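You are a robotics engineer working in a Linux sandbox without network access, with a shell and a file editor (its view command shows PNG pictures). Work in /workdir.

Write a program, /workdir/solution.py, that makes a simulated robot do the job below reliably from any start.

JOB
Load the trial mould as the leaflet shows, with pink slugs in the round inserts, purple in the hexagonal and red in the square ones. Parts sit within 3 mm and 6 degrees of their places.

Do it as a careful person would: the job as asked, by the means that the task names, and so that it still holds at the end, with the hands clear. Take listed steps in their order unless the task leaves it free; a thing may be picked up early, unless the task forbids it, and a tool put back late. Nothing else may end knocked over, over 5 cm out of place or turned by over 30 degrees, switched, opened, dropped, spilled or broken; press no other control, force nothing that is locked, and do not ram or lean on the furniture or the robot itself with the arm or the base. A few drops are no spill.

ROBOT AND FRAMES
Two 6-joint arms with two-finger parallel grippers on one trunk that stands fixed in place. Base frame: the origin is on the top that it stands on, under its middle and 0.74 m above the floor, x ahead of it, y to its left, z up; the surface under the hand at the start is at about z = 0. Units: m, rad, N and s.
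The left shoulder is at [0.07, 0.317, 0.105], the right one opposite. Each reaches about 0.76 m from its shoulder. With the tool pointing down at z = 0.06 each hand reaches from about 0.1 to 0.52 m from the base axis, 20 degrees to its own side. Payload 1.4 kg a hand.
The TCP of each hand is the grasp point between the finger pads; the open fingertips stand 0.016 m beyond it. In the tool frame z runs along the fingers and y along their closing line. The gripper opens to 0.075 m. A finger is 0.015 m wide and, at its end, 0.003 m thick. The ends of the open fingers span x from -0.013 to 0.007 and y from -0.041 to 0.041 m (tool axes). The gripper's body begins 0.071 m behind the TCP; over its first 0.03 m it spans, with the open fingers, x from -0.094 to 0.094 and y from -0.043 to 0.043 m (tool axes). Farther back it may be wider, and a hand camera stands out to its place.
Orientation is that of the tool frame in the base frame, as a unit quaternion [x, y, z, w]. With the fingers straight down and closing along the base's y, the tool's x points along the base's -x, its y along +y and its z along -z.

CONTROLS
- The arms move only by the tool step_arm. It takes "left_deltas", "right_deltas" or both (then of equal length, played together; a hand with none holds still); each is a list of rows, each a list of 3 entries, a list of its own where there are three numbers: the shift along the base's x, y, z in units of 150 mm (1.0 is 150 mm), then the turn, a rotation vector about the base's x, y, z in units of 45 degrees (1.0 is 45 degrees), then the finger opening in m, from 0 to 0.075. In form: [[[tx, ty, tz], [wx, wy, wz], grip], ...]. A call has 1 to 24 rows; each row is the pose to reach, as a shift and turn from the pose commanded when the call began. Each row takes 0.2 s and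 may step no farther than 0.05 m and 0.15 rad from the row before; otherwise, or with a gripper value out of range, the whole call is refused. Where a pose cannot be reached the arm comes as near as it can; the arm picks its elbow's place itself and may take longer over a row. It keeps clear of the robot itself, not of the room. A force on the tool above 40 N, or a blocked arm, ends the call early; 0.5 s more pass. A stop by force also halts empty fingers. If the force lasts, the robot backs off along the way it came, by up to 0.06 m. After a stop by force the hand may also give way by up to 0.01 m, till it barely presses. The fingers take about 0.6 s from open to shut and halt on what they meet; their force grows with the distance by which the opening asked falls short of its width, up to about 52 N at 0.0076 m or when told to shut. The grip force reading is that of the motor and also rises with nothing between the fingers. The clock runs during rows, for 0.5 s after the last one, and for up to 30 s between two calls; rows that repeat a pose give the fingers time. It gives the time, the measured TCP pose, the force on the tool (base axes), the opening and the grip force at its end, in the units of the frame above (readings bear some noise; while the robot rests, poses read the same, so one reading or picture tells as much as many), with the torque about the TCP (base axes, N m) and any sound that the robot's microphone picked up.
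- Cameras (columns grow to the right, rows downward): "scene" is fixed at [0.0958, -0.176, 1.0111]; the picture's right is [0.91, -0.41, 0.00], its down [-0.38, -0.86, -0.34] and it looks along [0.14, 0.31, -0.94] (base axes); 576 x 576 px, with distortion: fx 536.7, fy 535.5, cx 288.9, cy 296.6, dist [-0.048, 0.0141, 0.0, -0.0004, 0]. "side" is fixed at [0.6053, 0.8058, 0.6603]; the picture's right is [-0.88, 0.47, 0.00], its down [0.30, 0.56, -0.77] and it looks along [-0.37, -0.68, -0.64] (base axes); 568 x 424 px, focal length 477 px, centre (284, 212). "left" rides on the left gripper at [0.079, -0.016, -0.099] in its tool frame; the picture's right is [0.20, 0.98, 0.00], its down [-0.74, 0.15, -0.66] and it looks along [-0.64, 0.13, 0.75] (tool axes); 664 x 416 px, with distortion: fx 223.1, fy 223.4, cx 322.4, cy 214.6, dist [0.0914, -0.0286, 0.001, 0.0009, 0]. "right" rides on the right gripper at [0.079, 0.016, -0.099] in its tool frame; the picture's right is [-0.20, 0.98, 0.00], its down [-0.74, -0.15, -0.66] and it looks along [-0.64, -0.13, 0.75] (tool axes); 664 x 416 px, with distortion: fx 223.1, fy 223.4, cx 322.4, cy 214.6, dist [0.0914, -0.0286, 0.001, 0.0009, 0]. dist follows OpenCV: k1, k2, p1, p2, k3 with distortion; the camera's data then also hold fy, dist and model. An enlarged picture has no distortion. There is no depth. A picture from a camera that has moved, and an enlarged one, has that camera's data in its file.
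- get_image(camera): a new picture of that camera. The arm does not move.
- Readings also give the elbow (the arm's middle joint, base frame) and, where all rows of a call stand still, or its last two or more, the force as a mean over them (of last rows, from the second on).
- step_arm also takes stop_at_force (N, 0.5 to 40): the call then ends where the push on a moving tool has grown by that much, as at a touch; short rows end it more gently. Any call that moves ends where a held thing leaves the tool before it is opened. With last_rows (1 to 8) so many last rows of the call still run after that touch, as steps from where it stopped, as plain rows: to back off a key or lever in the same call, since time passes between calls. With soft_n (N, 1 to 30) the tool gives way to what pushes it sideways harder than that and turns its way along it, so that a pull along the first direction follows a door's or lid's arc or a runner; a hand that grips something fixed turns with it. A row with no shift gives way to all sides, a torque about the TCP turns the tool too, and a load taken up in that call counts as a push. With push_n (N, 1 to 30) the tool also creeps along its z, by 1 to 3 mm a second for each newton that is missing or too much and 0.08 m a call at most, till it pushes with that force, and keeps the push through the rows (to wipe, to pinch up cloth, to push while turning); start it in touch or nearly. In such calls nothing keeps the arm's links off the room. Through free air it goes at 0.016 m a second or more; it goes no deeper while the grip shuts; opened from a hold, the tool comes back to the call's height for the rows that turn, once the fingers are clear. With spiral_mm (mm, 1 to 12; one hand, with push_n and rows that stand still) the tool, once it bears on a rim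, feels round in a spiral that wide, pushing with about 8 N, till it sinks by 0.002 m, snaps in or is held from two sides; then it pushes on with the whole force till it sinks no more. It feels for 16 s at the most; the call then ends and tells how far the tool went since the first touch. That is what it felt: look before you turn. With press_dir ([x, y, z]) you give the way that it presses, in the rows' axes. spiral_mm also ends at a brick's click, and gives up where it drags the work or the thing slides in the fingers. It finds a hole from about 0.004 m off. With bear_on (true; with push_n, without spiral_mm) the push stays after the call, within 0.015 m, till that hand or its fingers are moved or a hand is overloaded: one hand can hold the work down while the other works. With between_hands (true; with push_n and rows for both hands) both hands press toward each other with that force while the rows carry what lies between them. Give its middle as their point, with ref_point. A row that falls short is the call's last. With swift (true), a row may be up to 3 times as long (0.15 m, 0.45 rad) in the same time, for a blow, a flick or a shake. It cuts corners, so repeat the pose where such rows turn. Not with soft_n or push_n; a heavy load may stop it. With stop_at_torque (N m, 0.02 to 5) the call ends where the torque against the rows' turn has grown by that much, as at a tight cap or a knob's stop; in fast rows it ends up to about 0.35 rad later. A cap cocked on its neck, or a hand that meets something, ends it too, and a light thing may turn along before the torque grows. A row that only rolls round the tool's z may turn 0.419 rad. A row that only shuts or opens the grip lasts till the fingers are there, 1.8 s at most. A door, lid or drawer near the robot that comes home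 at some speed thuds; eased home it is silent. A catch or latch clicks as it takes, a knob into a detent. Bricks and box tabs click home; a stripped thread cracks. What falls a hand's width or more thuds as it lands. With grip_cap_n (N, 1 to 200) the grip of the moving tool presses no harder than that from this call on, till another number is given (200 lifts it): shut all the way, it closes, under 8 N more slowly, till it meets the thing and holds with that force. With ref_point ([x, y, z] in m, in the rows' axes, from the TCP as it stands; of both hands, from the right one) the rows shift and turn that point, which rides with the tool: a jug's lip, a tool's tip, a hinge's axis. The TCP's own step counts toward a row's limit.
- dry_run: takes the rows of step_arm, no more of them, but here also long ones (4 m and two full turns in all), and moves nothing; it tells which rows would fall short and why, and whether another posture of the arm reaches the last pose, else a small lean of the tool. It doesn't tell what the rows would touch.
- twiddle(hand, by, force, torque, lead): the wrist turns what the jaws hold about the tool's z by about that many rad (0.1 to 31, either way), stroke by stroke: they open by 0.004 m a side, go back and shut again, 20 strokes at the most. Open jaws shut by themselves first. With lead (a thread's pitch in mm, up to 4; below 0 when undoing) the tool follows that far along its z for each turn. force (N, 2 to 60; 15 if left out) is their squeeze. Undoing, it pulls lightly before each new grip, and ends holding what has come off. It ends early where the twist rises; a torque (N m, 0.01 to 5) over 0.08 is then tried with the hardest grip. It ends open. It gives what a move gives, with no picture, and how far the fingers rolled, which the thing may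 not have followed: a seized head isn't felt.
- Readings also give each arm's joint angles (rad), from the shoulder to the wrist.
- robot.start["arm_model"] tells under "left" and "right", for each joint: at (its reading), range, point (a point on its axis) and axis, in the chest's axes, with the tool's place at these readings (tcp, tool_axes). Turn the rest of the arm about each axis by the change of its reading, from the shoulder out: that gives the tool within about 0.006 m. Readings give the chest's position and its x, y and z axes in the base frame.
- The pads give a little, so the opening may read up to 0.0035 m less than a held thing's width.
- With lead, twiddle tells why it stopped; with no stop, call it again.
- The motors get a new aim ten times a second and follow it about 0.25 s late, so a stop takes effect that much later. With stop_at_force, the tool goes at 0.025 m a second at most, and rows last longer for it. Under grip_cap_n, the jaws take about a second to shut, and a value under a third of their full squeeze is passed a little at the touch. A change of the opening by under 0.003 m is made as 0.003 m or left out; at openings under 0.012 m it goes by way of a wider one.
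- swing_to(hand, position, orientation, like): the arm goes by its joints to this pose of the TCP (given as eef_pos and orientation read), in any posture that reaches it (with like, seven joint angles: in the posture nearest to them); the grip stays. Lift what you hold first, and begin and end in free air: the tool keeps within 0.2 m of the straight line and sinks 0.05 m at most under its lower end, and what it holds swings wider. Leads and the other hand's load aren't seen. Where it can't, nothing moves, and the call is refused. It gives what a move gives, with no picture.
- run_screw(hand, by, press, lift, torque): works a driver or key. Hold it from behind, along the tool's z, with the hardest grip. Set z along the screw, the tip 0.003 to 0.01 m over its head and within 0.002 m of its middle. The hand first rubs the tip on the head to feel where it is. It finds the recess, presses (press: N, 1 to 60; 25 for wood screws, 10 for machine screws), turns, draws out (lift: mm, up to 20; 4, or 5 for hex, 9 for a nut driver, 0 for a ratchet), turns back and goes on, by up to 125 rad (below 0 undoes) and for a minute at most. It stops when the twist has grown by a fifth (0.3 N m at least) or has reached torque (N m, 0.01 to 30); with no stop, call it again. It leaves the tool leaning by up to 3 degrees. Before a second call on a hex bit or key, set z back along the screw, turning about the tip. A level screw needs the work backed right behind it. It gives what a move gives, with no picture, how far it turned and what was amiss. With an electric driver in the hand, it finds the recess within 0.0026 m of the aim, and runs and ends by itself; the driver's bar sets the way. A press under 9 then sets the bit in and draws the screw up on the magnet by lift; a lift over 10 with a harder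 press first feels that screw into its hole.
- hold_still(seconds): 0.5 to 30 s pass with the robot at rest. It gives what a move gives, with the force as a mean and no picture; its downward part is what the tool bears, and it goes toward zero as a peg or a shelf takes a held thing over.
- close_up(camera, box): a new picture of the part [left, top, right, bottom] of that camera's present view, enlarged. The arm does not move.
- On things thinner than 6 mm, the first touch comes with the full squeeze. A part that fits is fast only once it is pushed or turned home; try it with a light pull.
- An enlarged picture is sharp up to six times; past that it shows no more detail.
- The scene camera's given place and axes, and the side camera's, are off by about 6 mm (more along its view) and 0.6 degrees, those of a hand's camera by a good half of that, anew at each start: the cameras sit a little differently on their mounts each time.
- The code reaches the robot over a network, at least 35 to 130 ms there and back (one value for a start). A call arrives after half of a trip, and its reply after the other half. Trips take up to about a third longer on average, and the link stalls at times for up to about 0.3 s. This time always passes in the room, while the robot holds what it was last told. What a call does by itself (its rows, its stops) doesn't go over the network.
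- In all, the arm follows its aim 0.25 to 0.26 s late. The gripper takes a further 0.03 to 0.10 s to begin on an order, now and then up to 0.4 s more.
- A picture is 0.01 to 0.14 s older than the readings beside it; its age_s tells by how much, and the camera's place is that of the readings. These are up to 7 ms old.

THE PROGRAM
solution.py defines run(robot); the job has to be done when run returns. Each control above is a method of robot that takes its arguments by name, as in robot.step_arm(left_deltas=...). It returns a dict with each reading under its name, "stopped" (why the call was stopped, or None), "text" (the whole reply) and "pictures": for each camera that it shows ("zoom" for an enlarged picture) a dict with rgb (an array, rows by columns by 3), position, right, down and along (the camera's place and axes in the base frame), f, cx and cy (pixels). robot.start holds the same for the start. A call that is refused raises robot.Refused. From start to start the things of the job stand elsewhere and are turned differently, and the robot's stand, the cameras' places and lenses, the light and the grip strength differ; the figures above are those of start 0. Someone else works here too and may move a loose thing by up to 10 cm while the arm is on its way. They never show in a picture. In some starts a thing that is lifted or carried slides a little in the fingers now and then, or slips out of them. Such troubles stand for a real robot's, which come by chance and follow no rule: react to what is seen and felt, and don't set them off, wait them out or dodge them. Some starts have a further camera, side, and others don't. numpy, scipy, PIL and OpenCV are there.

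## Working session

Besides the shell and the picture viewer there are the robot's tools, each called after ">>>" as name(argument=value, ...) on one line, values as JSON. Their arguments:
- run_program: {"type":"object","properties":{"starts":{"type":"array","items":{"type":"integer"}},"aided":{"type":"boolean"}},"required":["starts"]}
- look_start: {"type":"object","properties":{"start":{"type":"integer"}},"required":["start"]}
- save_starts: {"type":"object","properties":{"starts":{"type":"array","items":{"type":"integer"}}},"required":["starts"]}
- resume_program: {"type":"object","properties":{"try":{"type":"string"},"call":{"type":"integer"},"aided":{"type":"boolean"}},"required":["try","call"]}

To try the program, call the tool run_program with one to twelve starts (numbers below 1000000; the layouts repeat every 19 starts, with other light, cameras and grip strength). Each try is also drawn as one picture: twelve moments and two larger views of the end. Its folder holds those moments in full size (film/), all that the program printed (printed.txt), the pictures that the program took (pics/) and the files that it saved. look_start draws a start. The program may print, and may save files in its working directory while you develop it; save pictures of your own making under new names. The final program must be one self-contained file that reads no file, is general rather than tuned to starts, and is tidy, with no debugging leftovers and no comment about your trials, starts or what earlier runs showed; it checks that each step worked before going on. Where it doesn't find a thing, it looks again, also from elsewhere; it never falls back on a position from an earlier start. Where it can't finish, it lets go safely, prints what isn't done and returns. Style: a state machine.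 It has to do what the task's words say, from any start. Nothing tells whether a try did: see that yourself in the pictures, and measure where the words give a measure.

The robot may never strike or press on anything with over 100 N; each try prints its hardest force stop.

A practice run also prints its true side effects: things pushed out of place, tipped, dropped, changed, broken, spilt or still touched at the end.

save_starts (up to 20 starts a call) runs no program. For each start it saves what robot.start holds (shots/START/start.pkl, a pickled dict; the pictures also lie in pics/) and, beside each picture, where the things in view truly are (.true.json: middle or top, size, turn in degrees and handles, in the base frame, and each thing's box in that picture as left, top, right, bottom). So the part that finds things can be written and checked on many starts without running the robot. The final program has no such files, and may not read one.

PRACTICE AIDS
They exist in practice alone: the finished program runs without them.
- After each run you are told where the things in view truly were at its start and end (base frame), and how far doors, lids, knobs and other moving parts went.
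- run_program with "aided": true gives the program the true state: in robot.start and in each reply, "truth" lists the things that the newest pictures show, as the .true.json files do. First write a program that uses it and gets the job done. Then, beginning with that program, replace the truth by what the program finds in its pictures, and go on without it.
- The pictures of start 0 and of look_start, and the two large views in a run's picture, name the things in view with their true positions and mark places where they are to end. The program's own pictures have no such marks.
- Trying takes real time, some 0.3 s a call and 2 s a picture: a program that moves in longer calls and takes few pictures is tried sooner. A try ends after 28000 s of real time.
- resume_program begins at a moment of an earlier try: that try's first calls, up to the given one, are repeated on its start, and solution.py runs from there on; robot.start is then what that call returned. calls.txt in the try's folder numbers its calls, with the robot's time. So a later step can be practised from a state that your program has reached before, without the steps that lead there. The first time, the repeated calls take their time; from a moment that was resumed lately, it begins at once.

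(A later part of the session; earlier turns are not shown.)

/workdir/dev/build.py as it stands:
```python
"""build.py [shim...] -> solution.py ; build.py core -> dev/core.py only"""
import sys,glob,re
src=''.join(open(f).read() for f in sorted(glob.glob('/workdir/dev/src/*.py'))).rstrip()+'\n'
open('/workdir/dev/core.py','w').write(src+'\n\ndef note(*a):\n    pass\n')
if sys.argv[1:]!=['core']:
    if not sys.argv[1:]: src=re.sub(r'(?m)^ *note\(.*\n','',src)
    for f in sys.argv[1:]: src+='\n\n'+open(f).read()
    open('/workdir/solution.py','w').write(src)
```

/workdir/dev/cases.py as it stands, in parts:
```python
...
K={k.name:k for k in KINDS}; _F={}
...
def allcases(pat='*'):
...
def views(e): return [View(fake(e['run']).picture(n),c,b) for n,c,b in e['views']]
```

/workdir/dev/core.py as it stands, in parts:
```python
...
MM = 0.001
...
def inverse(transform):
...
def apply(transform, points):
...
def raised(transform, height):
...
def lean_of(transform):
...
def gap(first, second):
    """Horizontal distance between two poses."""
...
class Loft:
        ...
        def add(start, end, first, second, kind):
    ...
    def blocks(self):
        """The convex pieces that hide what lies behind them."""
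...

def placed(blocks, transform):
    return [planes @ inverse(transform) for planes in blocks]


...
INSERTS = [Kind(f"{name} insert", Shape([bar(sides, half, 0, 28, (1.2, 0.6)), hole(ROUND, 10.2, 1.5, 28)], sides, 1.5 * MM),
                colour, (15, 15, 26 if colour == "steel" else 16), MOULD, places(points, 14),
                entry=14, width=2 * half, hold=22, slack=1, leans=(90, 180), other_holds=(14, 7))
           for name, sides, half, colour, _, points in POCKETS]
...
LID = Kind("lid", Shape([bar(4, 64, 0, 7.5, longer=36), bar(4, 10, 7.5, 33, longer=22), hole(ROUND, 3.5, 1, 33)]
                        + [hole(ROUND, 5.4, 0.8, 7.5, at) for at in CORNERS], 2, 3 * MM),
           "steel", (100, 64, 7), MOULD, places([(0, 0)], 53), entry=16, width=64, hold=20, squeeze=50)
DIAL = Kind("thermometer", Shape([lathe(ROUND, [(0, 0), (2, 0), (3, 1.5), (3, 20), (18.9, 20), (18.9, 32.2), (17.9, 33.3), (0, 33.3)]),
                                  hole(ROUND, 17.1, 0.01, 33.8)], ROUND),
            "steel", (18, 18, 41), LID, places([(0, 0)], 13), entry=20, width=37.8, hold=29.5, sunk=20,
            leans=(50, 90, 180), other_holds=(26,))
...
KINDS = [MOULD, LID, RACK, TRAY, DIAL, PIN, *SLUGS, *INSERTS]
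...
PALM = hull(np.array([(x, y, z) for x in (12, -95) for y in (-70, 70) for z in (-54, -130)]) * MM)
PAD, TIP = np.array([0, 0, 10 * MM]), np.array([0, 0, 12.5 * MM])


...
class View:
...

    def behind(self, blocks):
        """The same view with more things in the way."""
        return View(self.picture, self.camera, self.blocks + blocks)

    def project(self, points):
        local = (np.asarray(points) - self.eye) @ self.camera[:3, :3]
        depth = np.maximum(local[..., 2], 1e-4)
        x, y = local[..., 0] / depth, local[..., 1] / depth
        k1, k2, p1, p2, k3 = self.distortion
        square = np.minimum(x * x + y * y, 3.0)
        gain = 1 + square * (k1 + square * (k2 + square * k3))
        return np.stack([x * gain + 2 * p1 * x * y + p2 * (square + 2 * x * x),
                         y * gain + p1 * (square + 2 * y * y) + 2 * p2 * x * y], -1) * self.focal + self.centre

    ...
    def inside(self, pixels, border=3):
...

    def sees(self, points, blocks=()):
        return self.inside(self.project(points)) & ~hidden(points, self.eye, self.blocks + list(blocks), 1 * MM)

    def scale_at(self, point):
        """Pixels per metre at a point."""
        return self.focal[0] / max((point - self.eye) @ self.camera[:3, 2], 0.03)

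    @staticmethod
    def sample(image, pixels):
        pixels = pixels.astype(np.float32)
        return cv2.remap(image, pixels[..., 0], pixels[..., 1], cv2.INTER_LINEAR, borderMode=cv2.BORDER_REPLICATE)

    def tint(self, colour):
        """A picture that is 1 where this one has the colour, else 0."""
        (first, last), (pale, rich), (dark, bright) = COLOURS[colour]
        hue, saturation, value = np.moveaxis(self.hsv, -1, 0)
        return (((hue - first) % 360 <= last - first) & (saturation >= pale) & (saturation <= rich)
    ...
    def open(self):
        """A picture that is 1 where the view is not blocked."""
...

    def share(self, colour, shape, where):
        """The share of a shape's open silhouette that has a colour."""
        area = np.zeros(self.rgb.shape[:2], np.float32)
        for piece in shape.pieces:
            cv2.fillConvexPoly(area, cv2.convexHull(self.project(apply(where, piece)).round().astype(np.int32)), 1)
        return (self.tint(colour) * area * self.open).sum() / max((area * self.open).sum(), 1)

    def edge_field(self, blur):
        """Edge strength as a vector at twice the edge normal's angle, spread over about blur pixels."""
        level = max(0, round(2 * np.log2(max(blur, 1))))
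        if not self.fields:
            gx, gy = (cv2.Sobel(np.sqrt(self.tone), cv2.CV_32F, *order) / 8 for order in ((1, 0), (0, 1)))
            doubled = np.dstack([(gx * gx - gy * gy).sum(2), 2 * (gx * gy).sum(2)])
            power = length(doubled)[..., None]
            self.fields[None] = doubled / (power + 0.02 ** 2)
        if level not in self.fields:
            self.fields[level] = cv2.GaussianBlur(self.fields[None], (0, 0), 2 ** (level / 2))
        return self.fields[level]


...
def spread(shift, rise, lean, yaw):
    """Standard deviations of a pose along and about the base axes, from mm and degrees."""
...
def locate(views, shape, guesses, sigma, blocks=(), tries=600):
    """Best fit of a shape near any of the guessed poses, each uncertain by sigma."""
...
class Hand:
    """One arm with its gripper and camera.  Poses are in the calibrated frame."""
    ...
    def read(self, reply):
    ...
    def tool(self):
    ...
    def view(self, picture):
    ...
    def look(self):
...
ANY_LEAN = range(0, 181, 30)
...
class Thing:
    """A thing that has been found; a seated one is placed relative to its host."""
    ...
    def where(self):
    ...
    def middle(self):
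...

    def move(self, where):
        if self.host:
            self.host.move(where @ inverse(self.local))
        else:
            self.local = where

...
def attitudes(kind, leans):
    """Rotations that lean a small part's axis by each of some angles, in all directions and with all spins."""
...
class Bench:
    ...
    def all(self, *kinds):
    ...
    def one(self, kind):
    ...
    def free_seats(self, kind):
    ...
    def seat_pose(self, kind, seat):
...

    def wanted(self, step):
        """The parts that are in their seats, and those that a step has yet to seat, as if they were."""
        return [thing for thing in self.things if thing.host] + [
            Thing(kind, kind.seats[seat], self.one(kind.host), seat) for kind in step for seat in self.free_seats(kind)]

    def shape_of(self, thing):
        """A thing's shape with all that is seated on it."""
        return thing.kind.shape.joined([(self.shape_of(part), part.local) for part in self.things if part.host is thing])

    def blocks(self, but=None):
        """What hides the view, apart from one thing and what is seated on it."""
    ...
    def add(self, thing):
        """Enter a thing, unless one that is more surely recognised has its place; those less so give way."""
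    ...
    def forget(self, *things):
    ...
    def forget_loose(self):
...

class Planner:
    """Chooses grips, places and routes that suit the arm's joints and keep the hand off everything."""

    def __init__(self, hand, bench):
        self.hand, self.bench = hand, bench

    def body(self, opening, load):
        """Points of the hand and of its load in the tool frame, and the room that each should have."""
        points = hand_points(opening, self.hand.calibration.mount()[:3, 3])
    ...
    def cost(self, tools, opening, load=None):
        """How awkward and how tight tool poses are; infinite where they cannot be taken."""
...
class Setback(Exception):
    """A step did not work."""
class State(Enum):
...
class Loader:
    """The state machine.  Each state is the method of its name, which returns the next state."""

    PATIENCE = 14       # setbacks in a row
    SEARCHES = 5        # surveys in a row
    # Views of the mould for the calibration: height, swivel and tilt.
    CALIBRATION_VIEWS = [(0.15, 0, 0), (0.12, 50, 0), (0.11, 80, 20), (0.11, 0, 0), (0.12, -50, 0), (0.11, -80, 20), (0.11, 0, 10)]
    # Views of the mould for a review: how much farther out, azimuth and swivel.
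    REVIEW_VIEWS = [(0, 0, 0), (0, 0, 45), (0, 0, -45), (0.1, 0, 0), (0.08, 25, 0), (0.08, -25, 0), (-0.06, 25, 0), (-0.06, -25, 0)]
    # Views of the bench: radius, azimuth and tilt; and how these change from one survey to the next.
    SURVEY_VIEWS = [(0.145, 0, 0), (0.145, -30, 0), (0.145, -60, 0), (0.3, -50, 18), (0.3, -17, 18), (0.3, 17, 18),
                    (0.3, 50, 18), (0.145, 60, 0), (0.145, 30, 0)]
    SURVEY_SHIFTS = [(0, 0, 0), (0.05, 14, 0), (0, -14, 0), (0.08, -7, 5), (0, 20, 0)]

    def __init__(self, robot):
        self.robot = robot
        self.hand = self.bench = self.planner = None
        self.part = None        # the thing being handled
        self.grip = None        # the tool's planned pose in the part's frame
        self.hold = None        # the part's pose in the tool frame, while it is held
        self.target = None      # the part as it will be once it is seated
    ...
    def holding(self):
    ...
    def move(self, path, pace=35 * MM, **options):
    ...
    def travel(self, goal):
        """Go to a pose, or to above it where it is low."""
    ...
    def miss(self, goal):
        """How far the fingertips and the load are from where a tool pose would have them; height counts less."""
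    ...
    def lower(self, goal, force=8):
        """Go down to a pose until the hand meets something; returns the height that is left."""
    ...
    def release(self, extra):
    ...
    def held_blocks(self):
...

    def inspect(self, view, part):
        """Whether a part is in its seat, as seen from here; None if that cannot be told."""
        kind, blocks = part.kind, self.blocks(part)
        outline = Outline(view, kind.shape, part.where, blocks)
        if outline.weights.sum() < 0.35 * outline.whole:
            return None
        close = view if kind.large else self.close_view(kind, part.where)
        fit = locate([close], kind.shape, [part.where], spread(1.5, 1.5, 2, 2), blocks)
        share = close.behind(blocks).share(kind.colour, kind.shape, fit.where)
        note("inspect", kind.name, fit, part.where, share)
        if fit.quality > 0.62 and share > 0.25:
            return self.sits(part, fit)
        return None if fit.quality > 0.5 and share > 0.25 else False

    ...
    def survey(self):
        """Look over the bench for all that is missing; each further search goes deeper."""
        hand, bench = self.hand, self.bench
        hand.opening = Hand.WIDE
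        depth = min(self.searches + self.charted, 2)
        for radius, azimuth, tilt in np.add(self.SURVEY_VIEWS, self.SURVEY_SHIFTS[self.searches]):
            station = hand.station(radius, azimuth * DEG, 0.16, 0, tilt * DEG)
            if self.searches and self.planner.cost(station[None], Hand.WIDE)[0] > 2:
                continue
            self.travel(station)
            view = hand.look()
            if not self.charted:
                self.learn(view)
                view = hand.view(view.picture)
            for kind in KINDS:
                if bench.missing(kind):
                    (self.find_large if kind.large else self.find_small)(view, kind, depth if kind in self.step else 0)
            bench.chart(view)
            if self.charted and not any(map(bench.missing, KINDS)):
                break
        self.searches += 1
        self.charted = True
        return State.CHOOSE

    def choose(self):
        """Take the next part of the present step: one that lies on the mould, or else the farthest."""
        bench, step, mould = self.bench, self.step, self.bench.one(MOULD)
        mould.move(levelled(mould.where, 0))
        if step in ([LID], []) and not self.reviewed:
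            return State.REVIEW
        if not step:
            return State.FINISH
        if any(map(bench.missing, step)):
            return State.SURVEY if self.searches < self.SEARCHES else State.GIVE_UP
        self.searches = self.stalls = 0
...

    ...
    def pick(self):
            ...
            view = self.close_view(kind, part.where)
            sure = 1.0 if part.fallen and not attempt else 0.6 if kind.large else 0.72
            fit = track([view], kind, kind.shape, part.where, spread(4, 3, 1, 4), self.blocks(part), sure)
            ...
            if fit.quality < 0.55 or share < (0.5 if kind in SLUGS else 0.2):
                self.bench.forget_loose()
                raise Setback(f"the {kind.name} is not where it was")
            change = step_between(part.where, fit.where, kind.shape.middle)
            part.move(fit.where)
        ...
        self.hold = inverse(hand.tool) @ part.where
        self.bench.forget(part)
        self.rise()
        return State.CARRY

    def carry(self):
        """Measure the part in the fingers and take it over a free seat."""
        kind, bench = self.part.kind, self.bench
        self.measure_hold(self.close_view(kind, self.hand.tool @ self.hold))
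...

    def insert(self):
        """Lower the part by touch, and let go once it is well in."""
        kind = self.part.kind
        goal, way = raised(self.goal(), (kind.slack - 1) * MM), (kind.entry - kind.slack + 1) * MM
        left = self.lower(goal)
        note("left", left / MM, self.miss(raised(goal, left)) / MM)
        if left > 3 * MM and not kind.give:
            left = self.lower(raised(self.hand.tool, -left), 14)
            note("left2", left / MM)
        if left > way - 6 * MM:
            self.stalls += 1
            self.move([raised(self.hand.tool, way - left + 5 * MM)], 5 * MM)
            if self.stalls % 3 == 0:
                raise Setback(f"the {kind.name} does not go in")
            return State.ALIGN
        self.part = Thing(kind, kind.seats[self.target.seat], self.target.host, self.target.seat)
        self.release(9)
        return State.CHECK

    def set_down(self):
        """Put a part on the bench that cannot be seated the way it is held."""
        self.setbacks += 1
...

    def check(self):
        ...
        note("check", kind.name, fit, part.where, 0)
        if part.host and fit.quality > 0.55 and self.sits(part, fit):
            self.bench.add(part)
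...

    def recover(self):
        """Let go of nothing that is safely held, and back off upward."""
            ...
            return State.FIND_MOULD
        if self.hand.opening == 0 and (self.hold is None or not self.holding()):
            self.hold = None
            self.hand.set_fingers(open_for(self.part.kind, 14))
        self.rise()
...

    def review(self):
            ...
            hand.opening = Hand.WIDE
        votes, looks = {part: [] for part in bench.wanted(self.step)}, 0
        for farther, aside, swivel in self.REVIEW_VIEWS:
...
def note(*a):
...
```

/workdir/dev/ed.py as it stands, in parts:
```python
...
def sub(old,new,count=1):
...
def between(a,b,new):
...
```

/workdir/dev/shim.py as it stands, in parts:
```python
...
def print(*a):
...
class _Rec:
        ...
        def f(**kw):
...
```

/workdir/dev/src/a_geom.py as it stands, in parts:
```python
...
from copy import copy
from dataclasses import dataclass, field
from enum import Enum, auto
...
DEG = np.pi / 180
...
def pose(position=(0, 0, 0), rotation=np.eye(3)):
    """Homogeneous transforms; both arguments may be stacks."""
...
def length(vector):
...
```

```bash
cd /workdir && awk '($1>=1077 && $1<=1090) || ($1>=1748 && $1<=1758)|| ($1>=614 && $1<=623) || ($1>=1347 && $1<=1357) || ($1>=1999 && $1<=2009)' runs/013*/notes.txt | cut -c1-130; python dev/tr.py 013_start101 1082 1088 slug; python dev/tr.py 013_start101 618 624 round;  python dev/tr.py 013_start101 1351 1357 square; python dev/tr.py 013_start101 2004 2010 round
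```

```text
614  check hexagonal insert q0.76 s0.69 c0.00 at(190 -362 14.4|1.3) d(0.2 0.5 0.7|1.2 -0.2)
614 CHOOSE  t=896
615  plan seatings 0.0 0.5897
615 PICK round insert t=897
617  pick round insert q0.82 s0.67 c0.54 at(192 -312 14.7|0.5) d(-0.9 -0.5 -1.0|0.3 1.8)
619  pick round insert q0.81 s0.66 c0.56 at(191 -311 14.7|0.7) d(-0.5 0.4 0.0|0.2 -1.5)
621  grip round insert 0.0316
622 ! PICK: the round insert has left the fingers
622 RECOVER round insert t=905
623 REVIEW  t=906
1077  check round insert q0.82 s0.66 c0.00 at(192 -312 14.7|0.5) d(0.7 0.9 0.5|0.1 -0.3)
1077 CHOOSE  t=2482
1078  plan seatings 0.0 0.0995
1078 PICK red slug t=2483
1080  pick red slug q0.82 s0.51 c0.91 at(246 -415 30.4|0.2) d(-0.9 -0.4 2.0|0.1 -0.1)
1082  pick red slug q0.83 s0.51 c0.88 at(246 -414 30.2|0.5) d(0.0 0.9 -0.3|0.3 0.2)
1086  grip red slug 0.0279
1086 ! PICK: the fingers missed the red slug
1086 RECOVER red slug t=2489
1088 REVIEW  t=2491
1090  sight mould q0.71 s0.82 c0.00 at(219 -363 -0.4|0.2) d(0.9 0.4 -0.4|0.2 0.3)
1347  check round insert q0.84 s0.59 c0.00 at(248 -314 15.1|0.4) d(0.5 0.8 0.5|0.1 -0.4)
1347 CHOOSE  t=3483
1348  plan seatings 0.0 0.8099
1348 PICK square insert t=3484
1350  pick square insert q0.85 s0.73 c0.89 at(189 -413 14.3|0.6) d(-0.7 -1.0 -0.2|0.3 -0.4)
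1352  pick square insert q0.87 s0.72 c0.86 at(189 -412 14.1|0.6) d(-0.2 0.7 -0.2|0.2 0.1)
1354  grip square insert 0.0279
1355 ! PICK: the square insert has left the fingers
1355 RECOVER square insert t=3495
1357 REVIEW  t=3498
1748  check round insert q0.83 s0.66 c0.00 at(192 -312 15.0|0.5) d(1.0 0.7 0.5|0.1 -0.6)
1748 CHOOSE  t=5194
1749  plan seatings 0.0 0.4791
1749 PICK red slug t=5195
1751  pick red slug q0.84 s0.51 c0.92 at(245 -415 30.4|0.7) d(-0.4 -1.6 0.2|0.3 -0.1)
1753  pick red slug q0.82 s0.51 c0.90 at(245 -415 30.1|0.8) d(-0.4 0.2 -0.2|0.1 0.3)
1756  grip red slug 0.0279
1756 ! PICK: the fingers missed the red slug
1756 RECOVER red slug t=5204
1758 REVIEW  t=5206
1999  check hexagonal insert q0.84 s0.58 c0.00 at(246 -365 14.7|0.9) d(-0.1 -0.3 0.5|0.9 -0.2)
1999 CHOOSE  t=5985
2000  plan seatings 0.0 0.8512
2000 PICK round insert t=5986
2002  pick round insert q0.84 s0.57 c0.29 at(248 -313 15.2|0.5) d(0.3 0.2 -0.8|0.4 -0.4)
2004  pick round insert q0.85 s0.48 c0.31 at(247 -314 14.5|0.5) d(-0.6 -1.1 -0.7|0.2 -0.7)
2007  grip round insert 0.0315
2008 ! PICK: the round insert has left the fingers
2008 RECOVER round insert t=5995
2009 REVIEW  t=5995
1082 close silicone slug [0.257, -0.416, 0.041] y-79.0 t0
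1083 step_ 1 [-1.9  0.6 -0. ] g32  -> [ 256.1 -421.4   75.6] F[2.1, 0.0, -0.1] w0.0325 t1978.5 
1084 step_ 1 [-0.5  1.4  0.3] g32  -> [ 255.9 -420.    76.1] F[1.2, 0.0, -1.3] w0.0325 t1979.3 
1085 step_ 7 [ -0.1  -0.1 -19.4] g32 8 -> [ 254.8 -420.2   57.8] F[-0.3, -0.2, 1.4] w0.0325 t1981.3 
1086 step_ 2 [0 0 0] g0  -> [ 254.3 -420.    57. ] F[-0.8, 0.2, -0.3] w0.0279 t1982.8 
1087 step_ 2 [0 0 0] g32  -> [ 254.6 -420.3   57. ] F[-1.5, 1.1, 0.4] w0.0319 t1984.0 
1088 step_ 5 [-0.6  0.4 47.8] g32  -> [ 253.8 -419.   103.1] F[-0.7, -1.0, -1.3] w0.0319 t1985.7 
618 step_ 8 [  0.2   2.1 -37.1] g46 25 -> [ 202.6 -315.4   70. ] F[0.0, 0.6, 1.2] w0.0457 t805.0 
619 close round insert [0.203, -0.315, 0.028] y152.0 t0
620 step_ 9 [ -0.   -0.9 -24.1] g46 8 -> [ 202.6 -317.5   45.8] F[1.0, 1.3, 0.6] w0.0457 t807.8 
621 step_ 2 [0 0 0] g0  -> [ 202.7 -316.8   45.7] F[2.1, -1.3, 0.3] w0.0316 t809.4 
622 step_ 6 [-1.1  0.4 75.6] g0  -> [ 201.2 -318.2  112.4] F[-0.3, 0.7, -2.3] w0.0085 t811.4 stopped in row 6 (right hand): the held thing left the tool;
623 step_ 2 [0 0 0] g46  -> [ 201.4 -318.2  112.4] F[0.1, 0.1, -0.8] w0.0454 t812.6 
624 step_ 7 [  7.2 -42.6  16.8] g75  -> [ 210.5 -359.8  129.3] F[-1.6, 1.6, -1.7] w0.0750 t814.7 
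1351 step_ 8 [  1.5  -1.3 -39.2] g42 25 -> [ 195.7 -423.4   67.7] F[-0.5, -0.1, 1.6] w0.0406 t2667.0 
1352 close square insert [0.2, -0.415, 0.028] y-91.0 t0
1353 step_ 8 [  0.6   0.2 -22.5] g42 8 -> [ 197.1 -423.4   45.2] F[-0.9, -0.9, 1.0] w0.0406 t2669.7 
1354 step_ 2 [0 0 0] g0  -> [ 196.7 -423.5   44.7] F[0.4, -1.2, 0.5] w0.0279 t2671.3 
1355 step_ 6 [-0.8  1.  76.1] g0  -> [ 195.  -423.8   95. ] F[0.0, 0.8, -1.7] w0.0081 t2673.1 stopped in row 5 (right hand): the held thing left the tool;
1356 step_ 2 [0 0 0] g42  -> [ 195.4 -424.2   95.2] F[0.3, -0.5, -0.3] w0.0421 t2674.3 
1357 step_ 2 [-0.1  0.1 10.3] g42  -> [ 195.5 -425.   104.3] F[-1.8, 0.7, -2.0] w0.0421 t2675.3 
2004 close round insert [0.259, -0.316, 0.028] y-133.0 t0
2005 step_ 1 [ 1.4 -1.  -1.7] g46  -> [ 259.1 -317.2   66.6] F[1.4, 0.6, 1.1] w0.0457 t4506.3 
2006 step_ 8 [ -0.2   0.3 -21.8] g46 8 -> [ 259.6 -316.5   44.6] F[0.2, 0.1, 1.8] w0.0457 t4508.6 
2007 step_ 2 [0 0 0] g0  -> [ 259.4 -317.2   44.1] F[-1.2, 0.7, 2.4] w0.0315 t4510.2 
2008 step_ 6 [-1.1  0.3 75.9] g0  -> [ 259.1 -316.8  119.1] F[0.1, 0.1, 0.1] w0.0000 t4512.7 stopped in row 6 (right hand): the held thing left the tool;
2009 step_ 2 [0 0 0] g46  -> [ 259.2 -316.9  119.1] F[-0.8, 0.7, -1.0] w0.0460 t4514.1 
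2010 step_ 4 [-50.6 -44.4  10.1] g75  -> [ 208.2 -362.3  129.5] F[2.3, -0.2, 1.4] w0.0750 t4515.6 
```

```bash
cd /workdir && cat dev/ed.py dev/replay.py dev/cap.py dev/cases.py && grep -n "hidden(\|\.pieces\|\.share(\|slack\|\.behind(" dev/src/*.py | cut -c1-170
```

```text
import glob
def sub(old,new,count=1):
    hits=[f for f in sorted(glob.glob('/workdir/dev/src/*.py')) if old in open(f).read()]
    assert len(hits)==1,(len(hits),old[:70])
    s=open(hits[0]).read(); assert count==0 or s.count(old)==count,(s.count(old),old[:70])
    open(hits[0],'w').write(s.replace(old,new))
def between(a,b,new):
    hits=[f for f in sorted(glob.glob('/workdir/dev/src/*.py')) if a in open(f).read()]
    assert len(hits)==1,(len(hits),a)
    s=open(hits[0]).read(); i=s.index(a); j=s.index(b,i+len(a))
    open(hits[0],'w').write(s[:i]+new+s[j:])
"""Replay a logged run through a solution module."""
import sys,cv2,importlib.util,pickle,numpy as np
sys.path.insert(0,'/workdir/dev')
from lg import load,files
class End(BaseException): pass
class Fake:
    class Refused(Exception): pass
    def __init__(s,run,upto=None):
        s.d,s.start,s.calls=load(run); s.F=files(s.d,s.calls); s.log=[]; s.upto=upto or len(s.calls)
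        for c,p in s.start['pictures'].items(): p['rgb']=cv2.imread(f'{s.d}/pics/000_{c}.png')[...,::-1].copy()
    def picture(s,n):
        p=dict(list(s.calls[n-1][2]['pictures'].values())[0]); p['rgb']=cv2.imread(s.F[n])[...,::-1].copy(); p['n']=n; return p
    def __getattr__(s,name):
        def f(**kw):
            n=len(s.log)+1
            if n>s.upto: raise End
            nm,_,r=s.calls[n-1]
            if nm!=name: print('DIVERGED at',n,nm,name); raise End
            s.log.append(None)
            if isinstance(r,str): raise s.Refused(r)
            if r.get('pictures'): r=dict(r,pictures={list(r['pictures'])[0]:s.picture(n)})
            return r
        return f
def module(path):
    sp=importlib.util.spec_from_file_location('sol',path); m=importlib.util.module_from_spec(sp); sys.modules['sol']=m; sp.loader.exec_module(m); return m
"""Replay runs and save every fit with its inputs: cases/RUN.pkl"""
import sys,os,io,contextlib; sys.path.insert(0,'/workdir/dev')
from replay import *
os.makedirs('/workdir/cases',exist_ok=True); os.chdir('/tmp')
for run in sys.argv[1:]:
    r=Fake(run); m=module(r.d+'/solution.py'); out=[]; last={}
    loc=m.locate
    def locate(views,shape,guesses,sigma,blocks=(),**kw):
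        f=loc(views,shape,guesses,sigma,blocks,**kw)
        last.update(views=[(v.picture.get('n'),v.camera,v.blocks) for v in views],guesses=guesses,sigma=sigma,blocks=list(blocks),where=f.where,q=f.quality,seen=f.seen); return f
    m.locate=locate; L=[None]
    init=m.Loader.__init__
    def ini(s,robot): init(s,robot); L[0]=s
    m.Loader.__init__=ini
    def note(tag,*a):
        if len(a)==4 and isinstance(a[1],m.Fit):
            s=L[0]; out.append(dict(last,tag=tag,kind=a[0],n=len(r.log),state=sys._getframe(2).f_code.co_name,tool=s.hand.tool,width=s.hand.width,hold=s.hold,part=s.part and s.part.kind.name,
                things=[(t.kind.name,t.where,t.host is not None) for t in s.bench.things],truth=r.calls[len(r.log)-1][2].get('truth')))
    m.note=note
    with contextlib.redirect_stdout(io.StringIO()):
        try: m.run(r)
        except End: pass
    pickle.dump(out,open(f'/workdir/cases/{run}.pkl','wb')); print(run,len(out),len(r.log),len(r.calls))
from viz import *
from replay import Fake
import glob,os
K={k.name:k for k in KINDS}; _F={}
def fake(run):
    if run not in _F: _F[run]=Fake(run)
    return _F[run]
def allcases(pat='*'):
    for f in sorted(glob.glob(f'/workdir/cases/{pat}.pkl')):
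        E=pickle.load(open(f,'rb')); run=os.path.basename(f)[:-4]
        for i,e in enumerate(E): e['run']=run; e['next']=E[i+1] if i+1<len(E) else None; yield e
def views(e): return [View(fake(e['run']).picture(n),c,b) for n,c,b in e['views']]
dev/src/c_shapes.py:76:        self.pieces = [loft.rings[k:k + 2].reshape(-1, 3) for loft in lofts for k in loft.walls]
dev/src/c_shapes.py:104:def hidden(points, eye, blocks, margin):
dev/src/d_parts.py:23:    slack: float = 0        # how far above its seat it is let go, to keep the fingertips off the rim
dev/src/d_parts.py:68:                entry=14, width=2 * half, hold=22, slack=1, leans=(90, 180), other_holds=(14, 7))
dev/src/d_parts.py:71:              places(points, 30), entry=12, width=18, hold=18, slack=3, squeeze=14, give=0.035,
dev/src/e_view.py:47:        return self.inside(self.project(points)) & ~hidden(points, self.eye, self.blocks + list(blocks), 1 * MM)
dev/src/e_view.py:69:        blocked = hidden(self.eye + self.rays(pixels), self.eye, self.blocks, 2 * MM)
dev/src/e_view.py:80:        for piece in shape.pieces:
dev/src/e_view.py:103:        keep = ~hidden(points + 2 * MM * unit(eye - points), eye, shape.blocks, -0.1 * MM)
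dev/src/i_plan.py:94:        targets = (raised(seats, kind.slack * MM)[:, None] @ kind.twins).reshape(-1, 4, 4)
dev/src/j_loader.py:160:        share = view.share(kind.colour, kind.shape, fit.where)
dev/src/j_loader.py:235:        share = close.behind(blocks).share(kind.colour, kind.shape, fit.where)
dev/src/j_loader.py:337:            share = view.share(kind.colour, kind.shape, fit.where)
dev/src/j_loader.py:373:        host, where = bench.one(kind.host), raised(goal @ self.hold, -kind.slack * MM)
dev/src/j_loader.py:407:        goal, way = raised(self.goal(), (kind.slack - 1) * MM), (kind.entry - kind.slack + 1) * MM
dev/src/j_loader.py:464:            view = hand.look().behind(self.held_blocks())
```

```bash
cd /workdir && cat > /tmp/e1.py <<'EOF'
import sys; sys.path.insert(0,'dev')
from ed import *
between('def hidden(points, eye, blocks, margin):','def placed(','''def first_hit(eye, sights, blocks, margin=0.0):
    """At what multiple of each line of sight it first meets one of some convex blocks, grown by a margin."""
    nearest = np.full(len(sights), np.inf)
    for planes in blocks:
        slope = planes[:, :3] @ sights.T + 1e-12
        crossing = (margin - planes[:, :3] @ eye - planes[:, 3])[:, None] / slope
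        enter, leave = np.where(slope < 0, crossing, 0).max(0), np.where(slope > 0, crossing, np.inf).min(0)
        nearest = np.where(enter < leave, np.minimum(nearest, enter), nearest)
    return nearest


def hidden(points, eye, blocks, margin):
    return first_hit(eye, points - eye, blocks, margin) < 1


''')
sub('''        self.pieces = [loft.rings[k:k + 2].reshape(-1, 3) for loft in lofts for k in loft.walls]\n''','')
between('    def behind(self, blocks):','    def project(','')
between('    def share(self, colour, shape, where):','    def edge_field(','''    def share(self, kind, where, blocks=()):
        """The share of what is in view of a thing that has its colour."""
        corners = self.project(apply(where, kind.shape.points))
        pixels = np.dstack(np.meshgrid(*np.linspace(corners.min(0), corners.max(0), 40).T))
        rays = self.rays(pixels)
        shown = self.inside(pixels).ravel() & (first_hit(self.eye, rays, placed(kind.shape.blocks, where))
                                               < first_hit(self.eye, rays, self.blocks + list(blocks), 0.5 * MM))
        return self.sample(self.tint(kind.colour), pixels).ravel()[shown].sum() / max(shown.sum(), 1)

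''')
sub('''    slack: float = 0        # how far above its seat it is let go, to keep the fingertips off the rim\n''','')
sub('hold=22, slack=1,','hold=22,'); sub('hold=18, slack=3,','hold=18,')
sub('''        share = view.share(kind.colour, kind.shape, fit.where)
        note("recognise"''','''        share = view.share(kind, fit.where, self.blocks(known))
        note("recognise"''')
sub('close.behind(blocks).share(kind.colour, kind.shape, fit.where)','close.share(kind, fit.where, blocks)')
sub('share = view.share(kind.colour, kind.shape, fit.where)','share = view.share(kind, fit.where, self.blocks(part))')
sub('hand.look().behind(self.held_blocks())','hand.look()')
# slack
sub('''class Planner:''','''def letting_go(kind, tools, seat):
    """Tool poses with a part in a seat, raised so far that the fingertips stay off the seat's rim."""
    lowest = apply(tools, FINGERTIPS)[..., 2].min(-1) - seat[2, 3]
    return raised(tools, 0 if kind.large else np.clip((kind.entry + 3) * MM - lowest, 0, (kind.entry - 7) * MM))


class Planner:''')
sub('''PAD, TIP = np.array([0, 0, 10 * MM]), np.array([0, 0, 12.5 * MM])''','''PAD, TIP = np.array([0, 0, 10 * MM]), np.array([0, 0, 12.5 * MM])
FINGERTIPS = np.array([(x, y, 16) for x in (-5, 6) for y in (-12, 12)]) * MM''')
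sub('''        targets = (raised(seats, kind.slack * MM)[:, None] @ kind.twins).reshape(-1, 4, 4)
        goals = targets @ options[:, None]
''','''        targets = (seats[:, None] @ kind.twins).reshape(-1, 4, 4)
        goals = letting_go(kind, targets @ options[:, None], seats[0])
''')
sub('''        host, where = bench.one(kind.host), raised(goal @ self.hold, -kind.slack * MM)
        seat = min(bench.free_seats(kind), key=lambda seat: gap(bench.seat_pose(kind, seat), where))
        self.target = Thing(kind, inverse(host.where) @ where, host, seat)
''','''        targets = [Thing(kind, kind.seats[seat] @ twin, bench.one(kind.host), seat)
                   for seat in bench.free_seats(kind) for twin in kind.twins]
        self.target = min(targets, key=lambda target: np.linalg.norm(target.where - goal @ self.hold))
''')
between('''    def insert(self):''','''    def set_down(self):''','''    def insert(self):
        """Lower the part by touch, and let go once it is well in."""
        kind, seated = self.part.kind, self.goal()
        goal = raised(letting_go(kind, seated, self.bench.seat_pose(kind, self.target.seat)), -1 * MM)
        left = self.lower(goal)
        note("left", left / MM, self.miss(raised(goal, left)) / MM, (goal[2, 3] - seated[2, 3]) / MM)
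        if left > 3 * MM and not kind.give:
            left = self.lower(raised(self.hand.tool, -left), 14)
            note("left2", left / MM)
        depth = kind.entry * MM - (self.hand.tool[2, 3] - seated[2, 3])
        if depth < 6 * MM:
            self.stalls += 1
            self.move([raised(self.hand.tool, depth + 5 * MM)], 5 * MM)
            if self.stalls % 3 == 0:
                raise Setback(f"the {kind.name} does not go in")
            return State.ALIGN
        self.part = Thing(kind, kind.seats[self.target.seat], self.target.host, self.target.seat)
        self.release(9)
        return State.CHECK

''')
EOF
python /tmp/e1.py && grep -n "gap(" dev/src/*.py
```

```text
dev/src/a_geom.py:108:def gap(first, second):
```

```bash
cd /workdir && cat > /tmp/e2.py <<'EOF'
import sys; sys.path.insert(0,'dev')
from ed import *
between('def gap(first, second):','# ---','')
sub('''    def move(self, where):
        if self.host:''','''    def is_at(self, where):
        """Whether a pose agrees with its own, as closely as a seated part should."""
        error, axis = apply(where, self.kind.shape.middle) - self.middle, where[:3, 2] @ self.where[:3, 2]
        return length(error[:2]) < 4 * MM and abs(error[2]) < 2.6 * MM and (abs(axis) if self.kind.reversible else axis) > np.cos(5 * DEG)

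    def move(self, where):
        if self.host:''')
between('''    def wanted(self, step):''','''    def shape_of(''','''    def vacancies(self, *kinds):
        """The parts that are yet to be seated, as if they were."""
        return [Thing(kind, kind.seats[seat], host, seat)
                for kind in kinds for host in self.all(kind.host) for seat in self.free_seats(kind)]

    def settled(self, kind, where):
        """A part at a pose: seated if it is home in a free seat, else loose."""
        return next((part for part in self.vacancies(kind) if part.is_at(where)), Thing(kind, where))

    def exposed(self):
        """The seated parts that the lid does not cover."""
        return [thing for thing in self.things if thing.host and (self.free_seats(LID) or thing.kind in (LID, DIAL))]

''')
between('''    @staticmethod
    def sits(''','''    def inspect(''','')
sub('return self.sits(part, fit)','return part.is_at(fit.where)')
sub('bench.wanted(self.step)}, 0','bench.exposed() + bench.vacancies(*self.step)}, 0')
between('''        if part.host and fit.quality > 0.55 and self.sits''','''    def recover(''','''        found = self.bench.settled(kind, fit.where)
        if fit.quality > (0.55 if found.host else 0.65):
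            self.bench.add(found)
            if found.host:
                self.setbacks, self.reviewed = 0, False
                return State.CHOOSE
        if part.host:
            raise Setback(f"the {kind.name} is not in its place")
        return State.CHOOSE

''')
sub('''        targets = [Thing(kind, kind.seats[seat] @ twin, bench.one(kind.host), seat)
                   for seat in bench.free_seats(kind) for twin in kind.twins]
''','''        targets = [replace(part, local=part.local @ twin) for part in bench.vacancies(kind) for twin in kind.twins]
''')
sub('from dataclasses import dataclass, field','from dataclasses import dataclass, field, replace')
sub('''        self.part = Thing(kind, kind.seats[self.target.seat], self.target.host, self.target.seat)
''','''        self.part = replace(self.target, local=kind.seats[self.target.seat])
''')
# survey staging
between('''        depth = min(self.searches + self.charted, 2)''','''            view = hand.look()
            if not self.charted:''','''        depth, *shift = self.SEARCHES[self.searches] if self.charted else (0, 0, 0, 0)
        stations = [hand.station(radius, azimuth * DEG, 0.16, 0, tilt * DEG) for radius, azimuth, tilt in np.add(self.SURVEY_VIEWS, shift)]
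        if self.searches % 2:
            bench.forget_loose()
        elif self.part:
            stations.sort(key=lambda station: length(station[:2, 3] - self.part.middle[:2]))
        for station in stations:
            if self.searches and self.planner.cost(station[None], Hand.WIDE)[0] > 2:
                continue
            self.travel(station)
''')
sub('''        self.searches += 1
        self.charted = True''','''        self.searches += self.charted
        self.charted = True''')
sub('''if self.charted and not any(map(bench.missing, KINDS)):''','''if self.charted and not any(map(bench.missing, KINDS if self.searches % 2 else self.step)):''')
sub('''    SEARCHES = 5        # surveys in a row\n''','')
sub('''    # Views of the bench: radius, azimuth and tilt; and how these change from one survey to the next.''','''    # Views of the bench: radius, azimuth and tilt.''')
sub('''    SURVEY_SHIFTS = [(0, 0, 0), (0.05, 14, 0), (0, -14, 0), (0.08, -7, 5), (0, 20, 0)]''','''    # Searches for a missing part: how deep they go, and how they shift the views.
    SEARCHES = [(1, 0, 0, 0), (1, 0.05, 14, 0), (2, 0, -14, 0), (1, 0.08, -7, 5), (2, 0, 20, 0)]''')
sub('self.searches < self.SEARCHES else','self.searches < len(self.SEARCHES) else')
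sub('''"""Look over the bench for all that is missing; each further search goes deeper."""''','''"""Look over the bench for all that is missing: first near the last part, then afresh, and so on."""''')
# pick
sub('''sure = 1.0 if part.fallen and not attempt else 0.6 if kind.large else 0.72''','''sure = 1.0 if (part.fallen or kind in INSERTS) and not attempt else 0.6 if kind.large else 0.72''')
sub('''                self.bench.forget_loose()
                raise Setback(f"the {kind.name} is not where it was")
''','''                self.bench.forget(part)
                raise Setback(f"the {kind.name} is not where it was")
            if (found := self.bench.settled(kind, fit.where)).host:
                self.bench.forget(part)
                self.bench.add(found)
                return State.CHOOSE
''')
sub('''        if self.hand.opening == 0 and (self.hold is None or not self.holding()):
            self.hold = None
''','''        if self.hand.opening == 0 and (self.hold is None or not self.holding()):
            self.part, self.hold = Thing(self.part.kind, pose(self.hand.tool[:3, 3])), None
''')
EOF
python /tmp/e2.py && python - <<'EOF'
s=open('/workdir/dev/shim.py').read()
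s=s.replace("""        def f(**kw):
""","""        def f(**kw):
            if len(s.log)>1500 or time.time()-_T0>3000: raise RuntimeError('practice cap')
""")
open('/workdir/dev/shim.py','w').write(s)
EOF
cd /workdir && python dev/build.py dev/shim.py && python -c "import solution"; tail -5 dev/src/a_geom.py; timeout 1500 python dev/cap.py 013_start101 > /tmp/cap.log 2>&1 &
sleep 1; echo
```

```text
def gap(first, second):
    """Horizontal distance between two poses."""
    return float(length(first[:2, 3] - second[:2, 3]))


Traceback (most recent call last):
  File "/tmp/e2.py", line 3, in <module>
    between('def gap(first, second):','# ---','')
    ~~~~~~~^^^^^^^^^^^^^^^^^^^^^^^^^^^^^^^^^^^^^^
  File "/workdir/dev/ed.py", line 10, in between
    s=open(hits[0]).read(); i=s.index(a); j=s.index(b,i+len(a))
                                            ~~~~~~~^^^^^^^^^^^^
ValueError: substring not found
```

```bash
cd /workdir && pkill -f cap.py; python - <<'EOF'
s=open('/workdir/dev/src/a_geom.py').read()
i=s.index('def gap(')
open('/workdir/dev/src/a_geom.py','w').write(s[:i])
s=open('/tmp/e2.py').read().replace("between('def gap(first, second):','# ---','')\n","")
open('/tmp/e2.py','w').write(s)
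s=open('/workdir/dev/shim.py').read()
if 'practice cap' not in s:
    s=s.replace("""        def f(**kw):
""","""        def f(**kw):
            if len(s.log)>1500 or time.time()-_T0>3000: raise RuntimeError('practice cap')
""")
open('/workdir/dev/shim.py','w').write(s)
EOF
python /tmp/e2.py && python dev/build.py dev/shim.py && python -c "import solution" && grep -c "practice cap" solution.py
sed -i 's/r=Fake(run); m=module/r=Fake(run,int(os.environ.get("UPTO",0))); m=module/' dev/cap.py; time UPTO=376 python dev/cap.py 013_start101
```

```text
1
013_start101 209 376 2245
real	1m12.443s
user	2m1.180s
sys	0m1.408s
```

```bash
cd /workdir && cat > dev/t4.py <<'EOF'
import sys,time; sys.path.insert(0,'/workdir/dev')
from cases import *
for e in allcases('013*'):
    if e['tag']=='inspect':
        v=views(e)[0]; k=K[e['kind']]; print(e['n'],e['kind'],'q%.2f'%e['q'],'share %.2f'%v.share(k,e['where'],e['blocks']))
for e in allcases('01[23]*'):
    if e['tag']=='pick' and 'insert' in e['kind'] and e['next'] and e['next']['tag']=='pick' and e['n']<230:
        v=views(e); k=K[e['kind']]; t=time.time()
        f=locate(v,k.shape,[e['where']],spread(4,3,1,4),e['blocks'])
        guesses = pose(apply(e['where'], k.shape.middle), attitudes(k,ANY_LEAN)) @ pose(-k.shape.middle)
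        best=[]
        for sel in (guesses[:,2,2]>0.8,guesses[:,2,2]<=0.8):
            o=locate(v,k.shape,guesses[sel],spread(6,6,9,9),e['blocks']); best.append('%.2f q%.2f l%.0f'%(o.merit/f.merit,o.quality,lean_of(o.where)/DEG))
        print(e['run'],e['n'],e['kind'],'q%.2f'%f.quality,'share %.2f'%v[0].share(k,f.where,e['blocks']),best,'%.1fs'%(time.time()-t))
EOF
python dev/t4.py
```

```text
351 hexagonal insert q0.80 share 0.91
352 round insert q0.88 share 0.61
353 square insert q0.87 share 0.88
354 square insert q0.85 share 0.91
355 round insert q0.87 share 0.77
356 hexagonal insert q0.68 share 1.00
357 red slug q0.83 share 1.00
358 purple slug q0.80 share 0.99
359 pink slug q0.82 share 1.00
360 pink slug q0.36 share 0.00
361 purple slug q0.25 share 0.00
362 red slug q0.40 share 0.00
365 hexagonal insert q0.80 share 0.92
366 round insert q0.86 share 0.65
367 square insert q0.87 share 0.83
368 square insert q0.84 share 0.84
369 round insert q0.90 share 0.74
370 hexagonal insert q0.75 share 1.00
371 red slug q0.85 share 1.00
372 purple slug q0.81 share 0.99
373 pink slug q0.84 share 1.00
374 pink slug q0.38 share 0.00
375 purple slug q0.30 share 0.00
376 red slug q0.37 share 0.00
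013_start101 110 hexagonal insert q0.80 share 0.75 ['1.00 q0.80 l1', '0.71 q0.77 l179'] 5.4s
013_start101 134 round insert q0.82 share 0.67 ['0.99 q0.81 l1', '0.55 q0.70 l179'] 2.0s
013_start101 156 square insert q0.88 share 0.75 ['1.00 q0.88 l0', '0.68 q0.78 l89'] 7.1s
013_start101 182 square insert q0.91 share 0.76 ['1.00 q0.91 l1', '0.63 q0.78 l110'] 6.9s
013_start101 206 round insert q0.80 share 0.68 ['1.02 q0.81 l1', '0.57 q0.70 l179'] 2.0s
```

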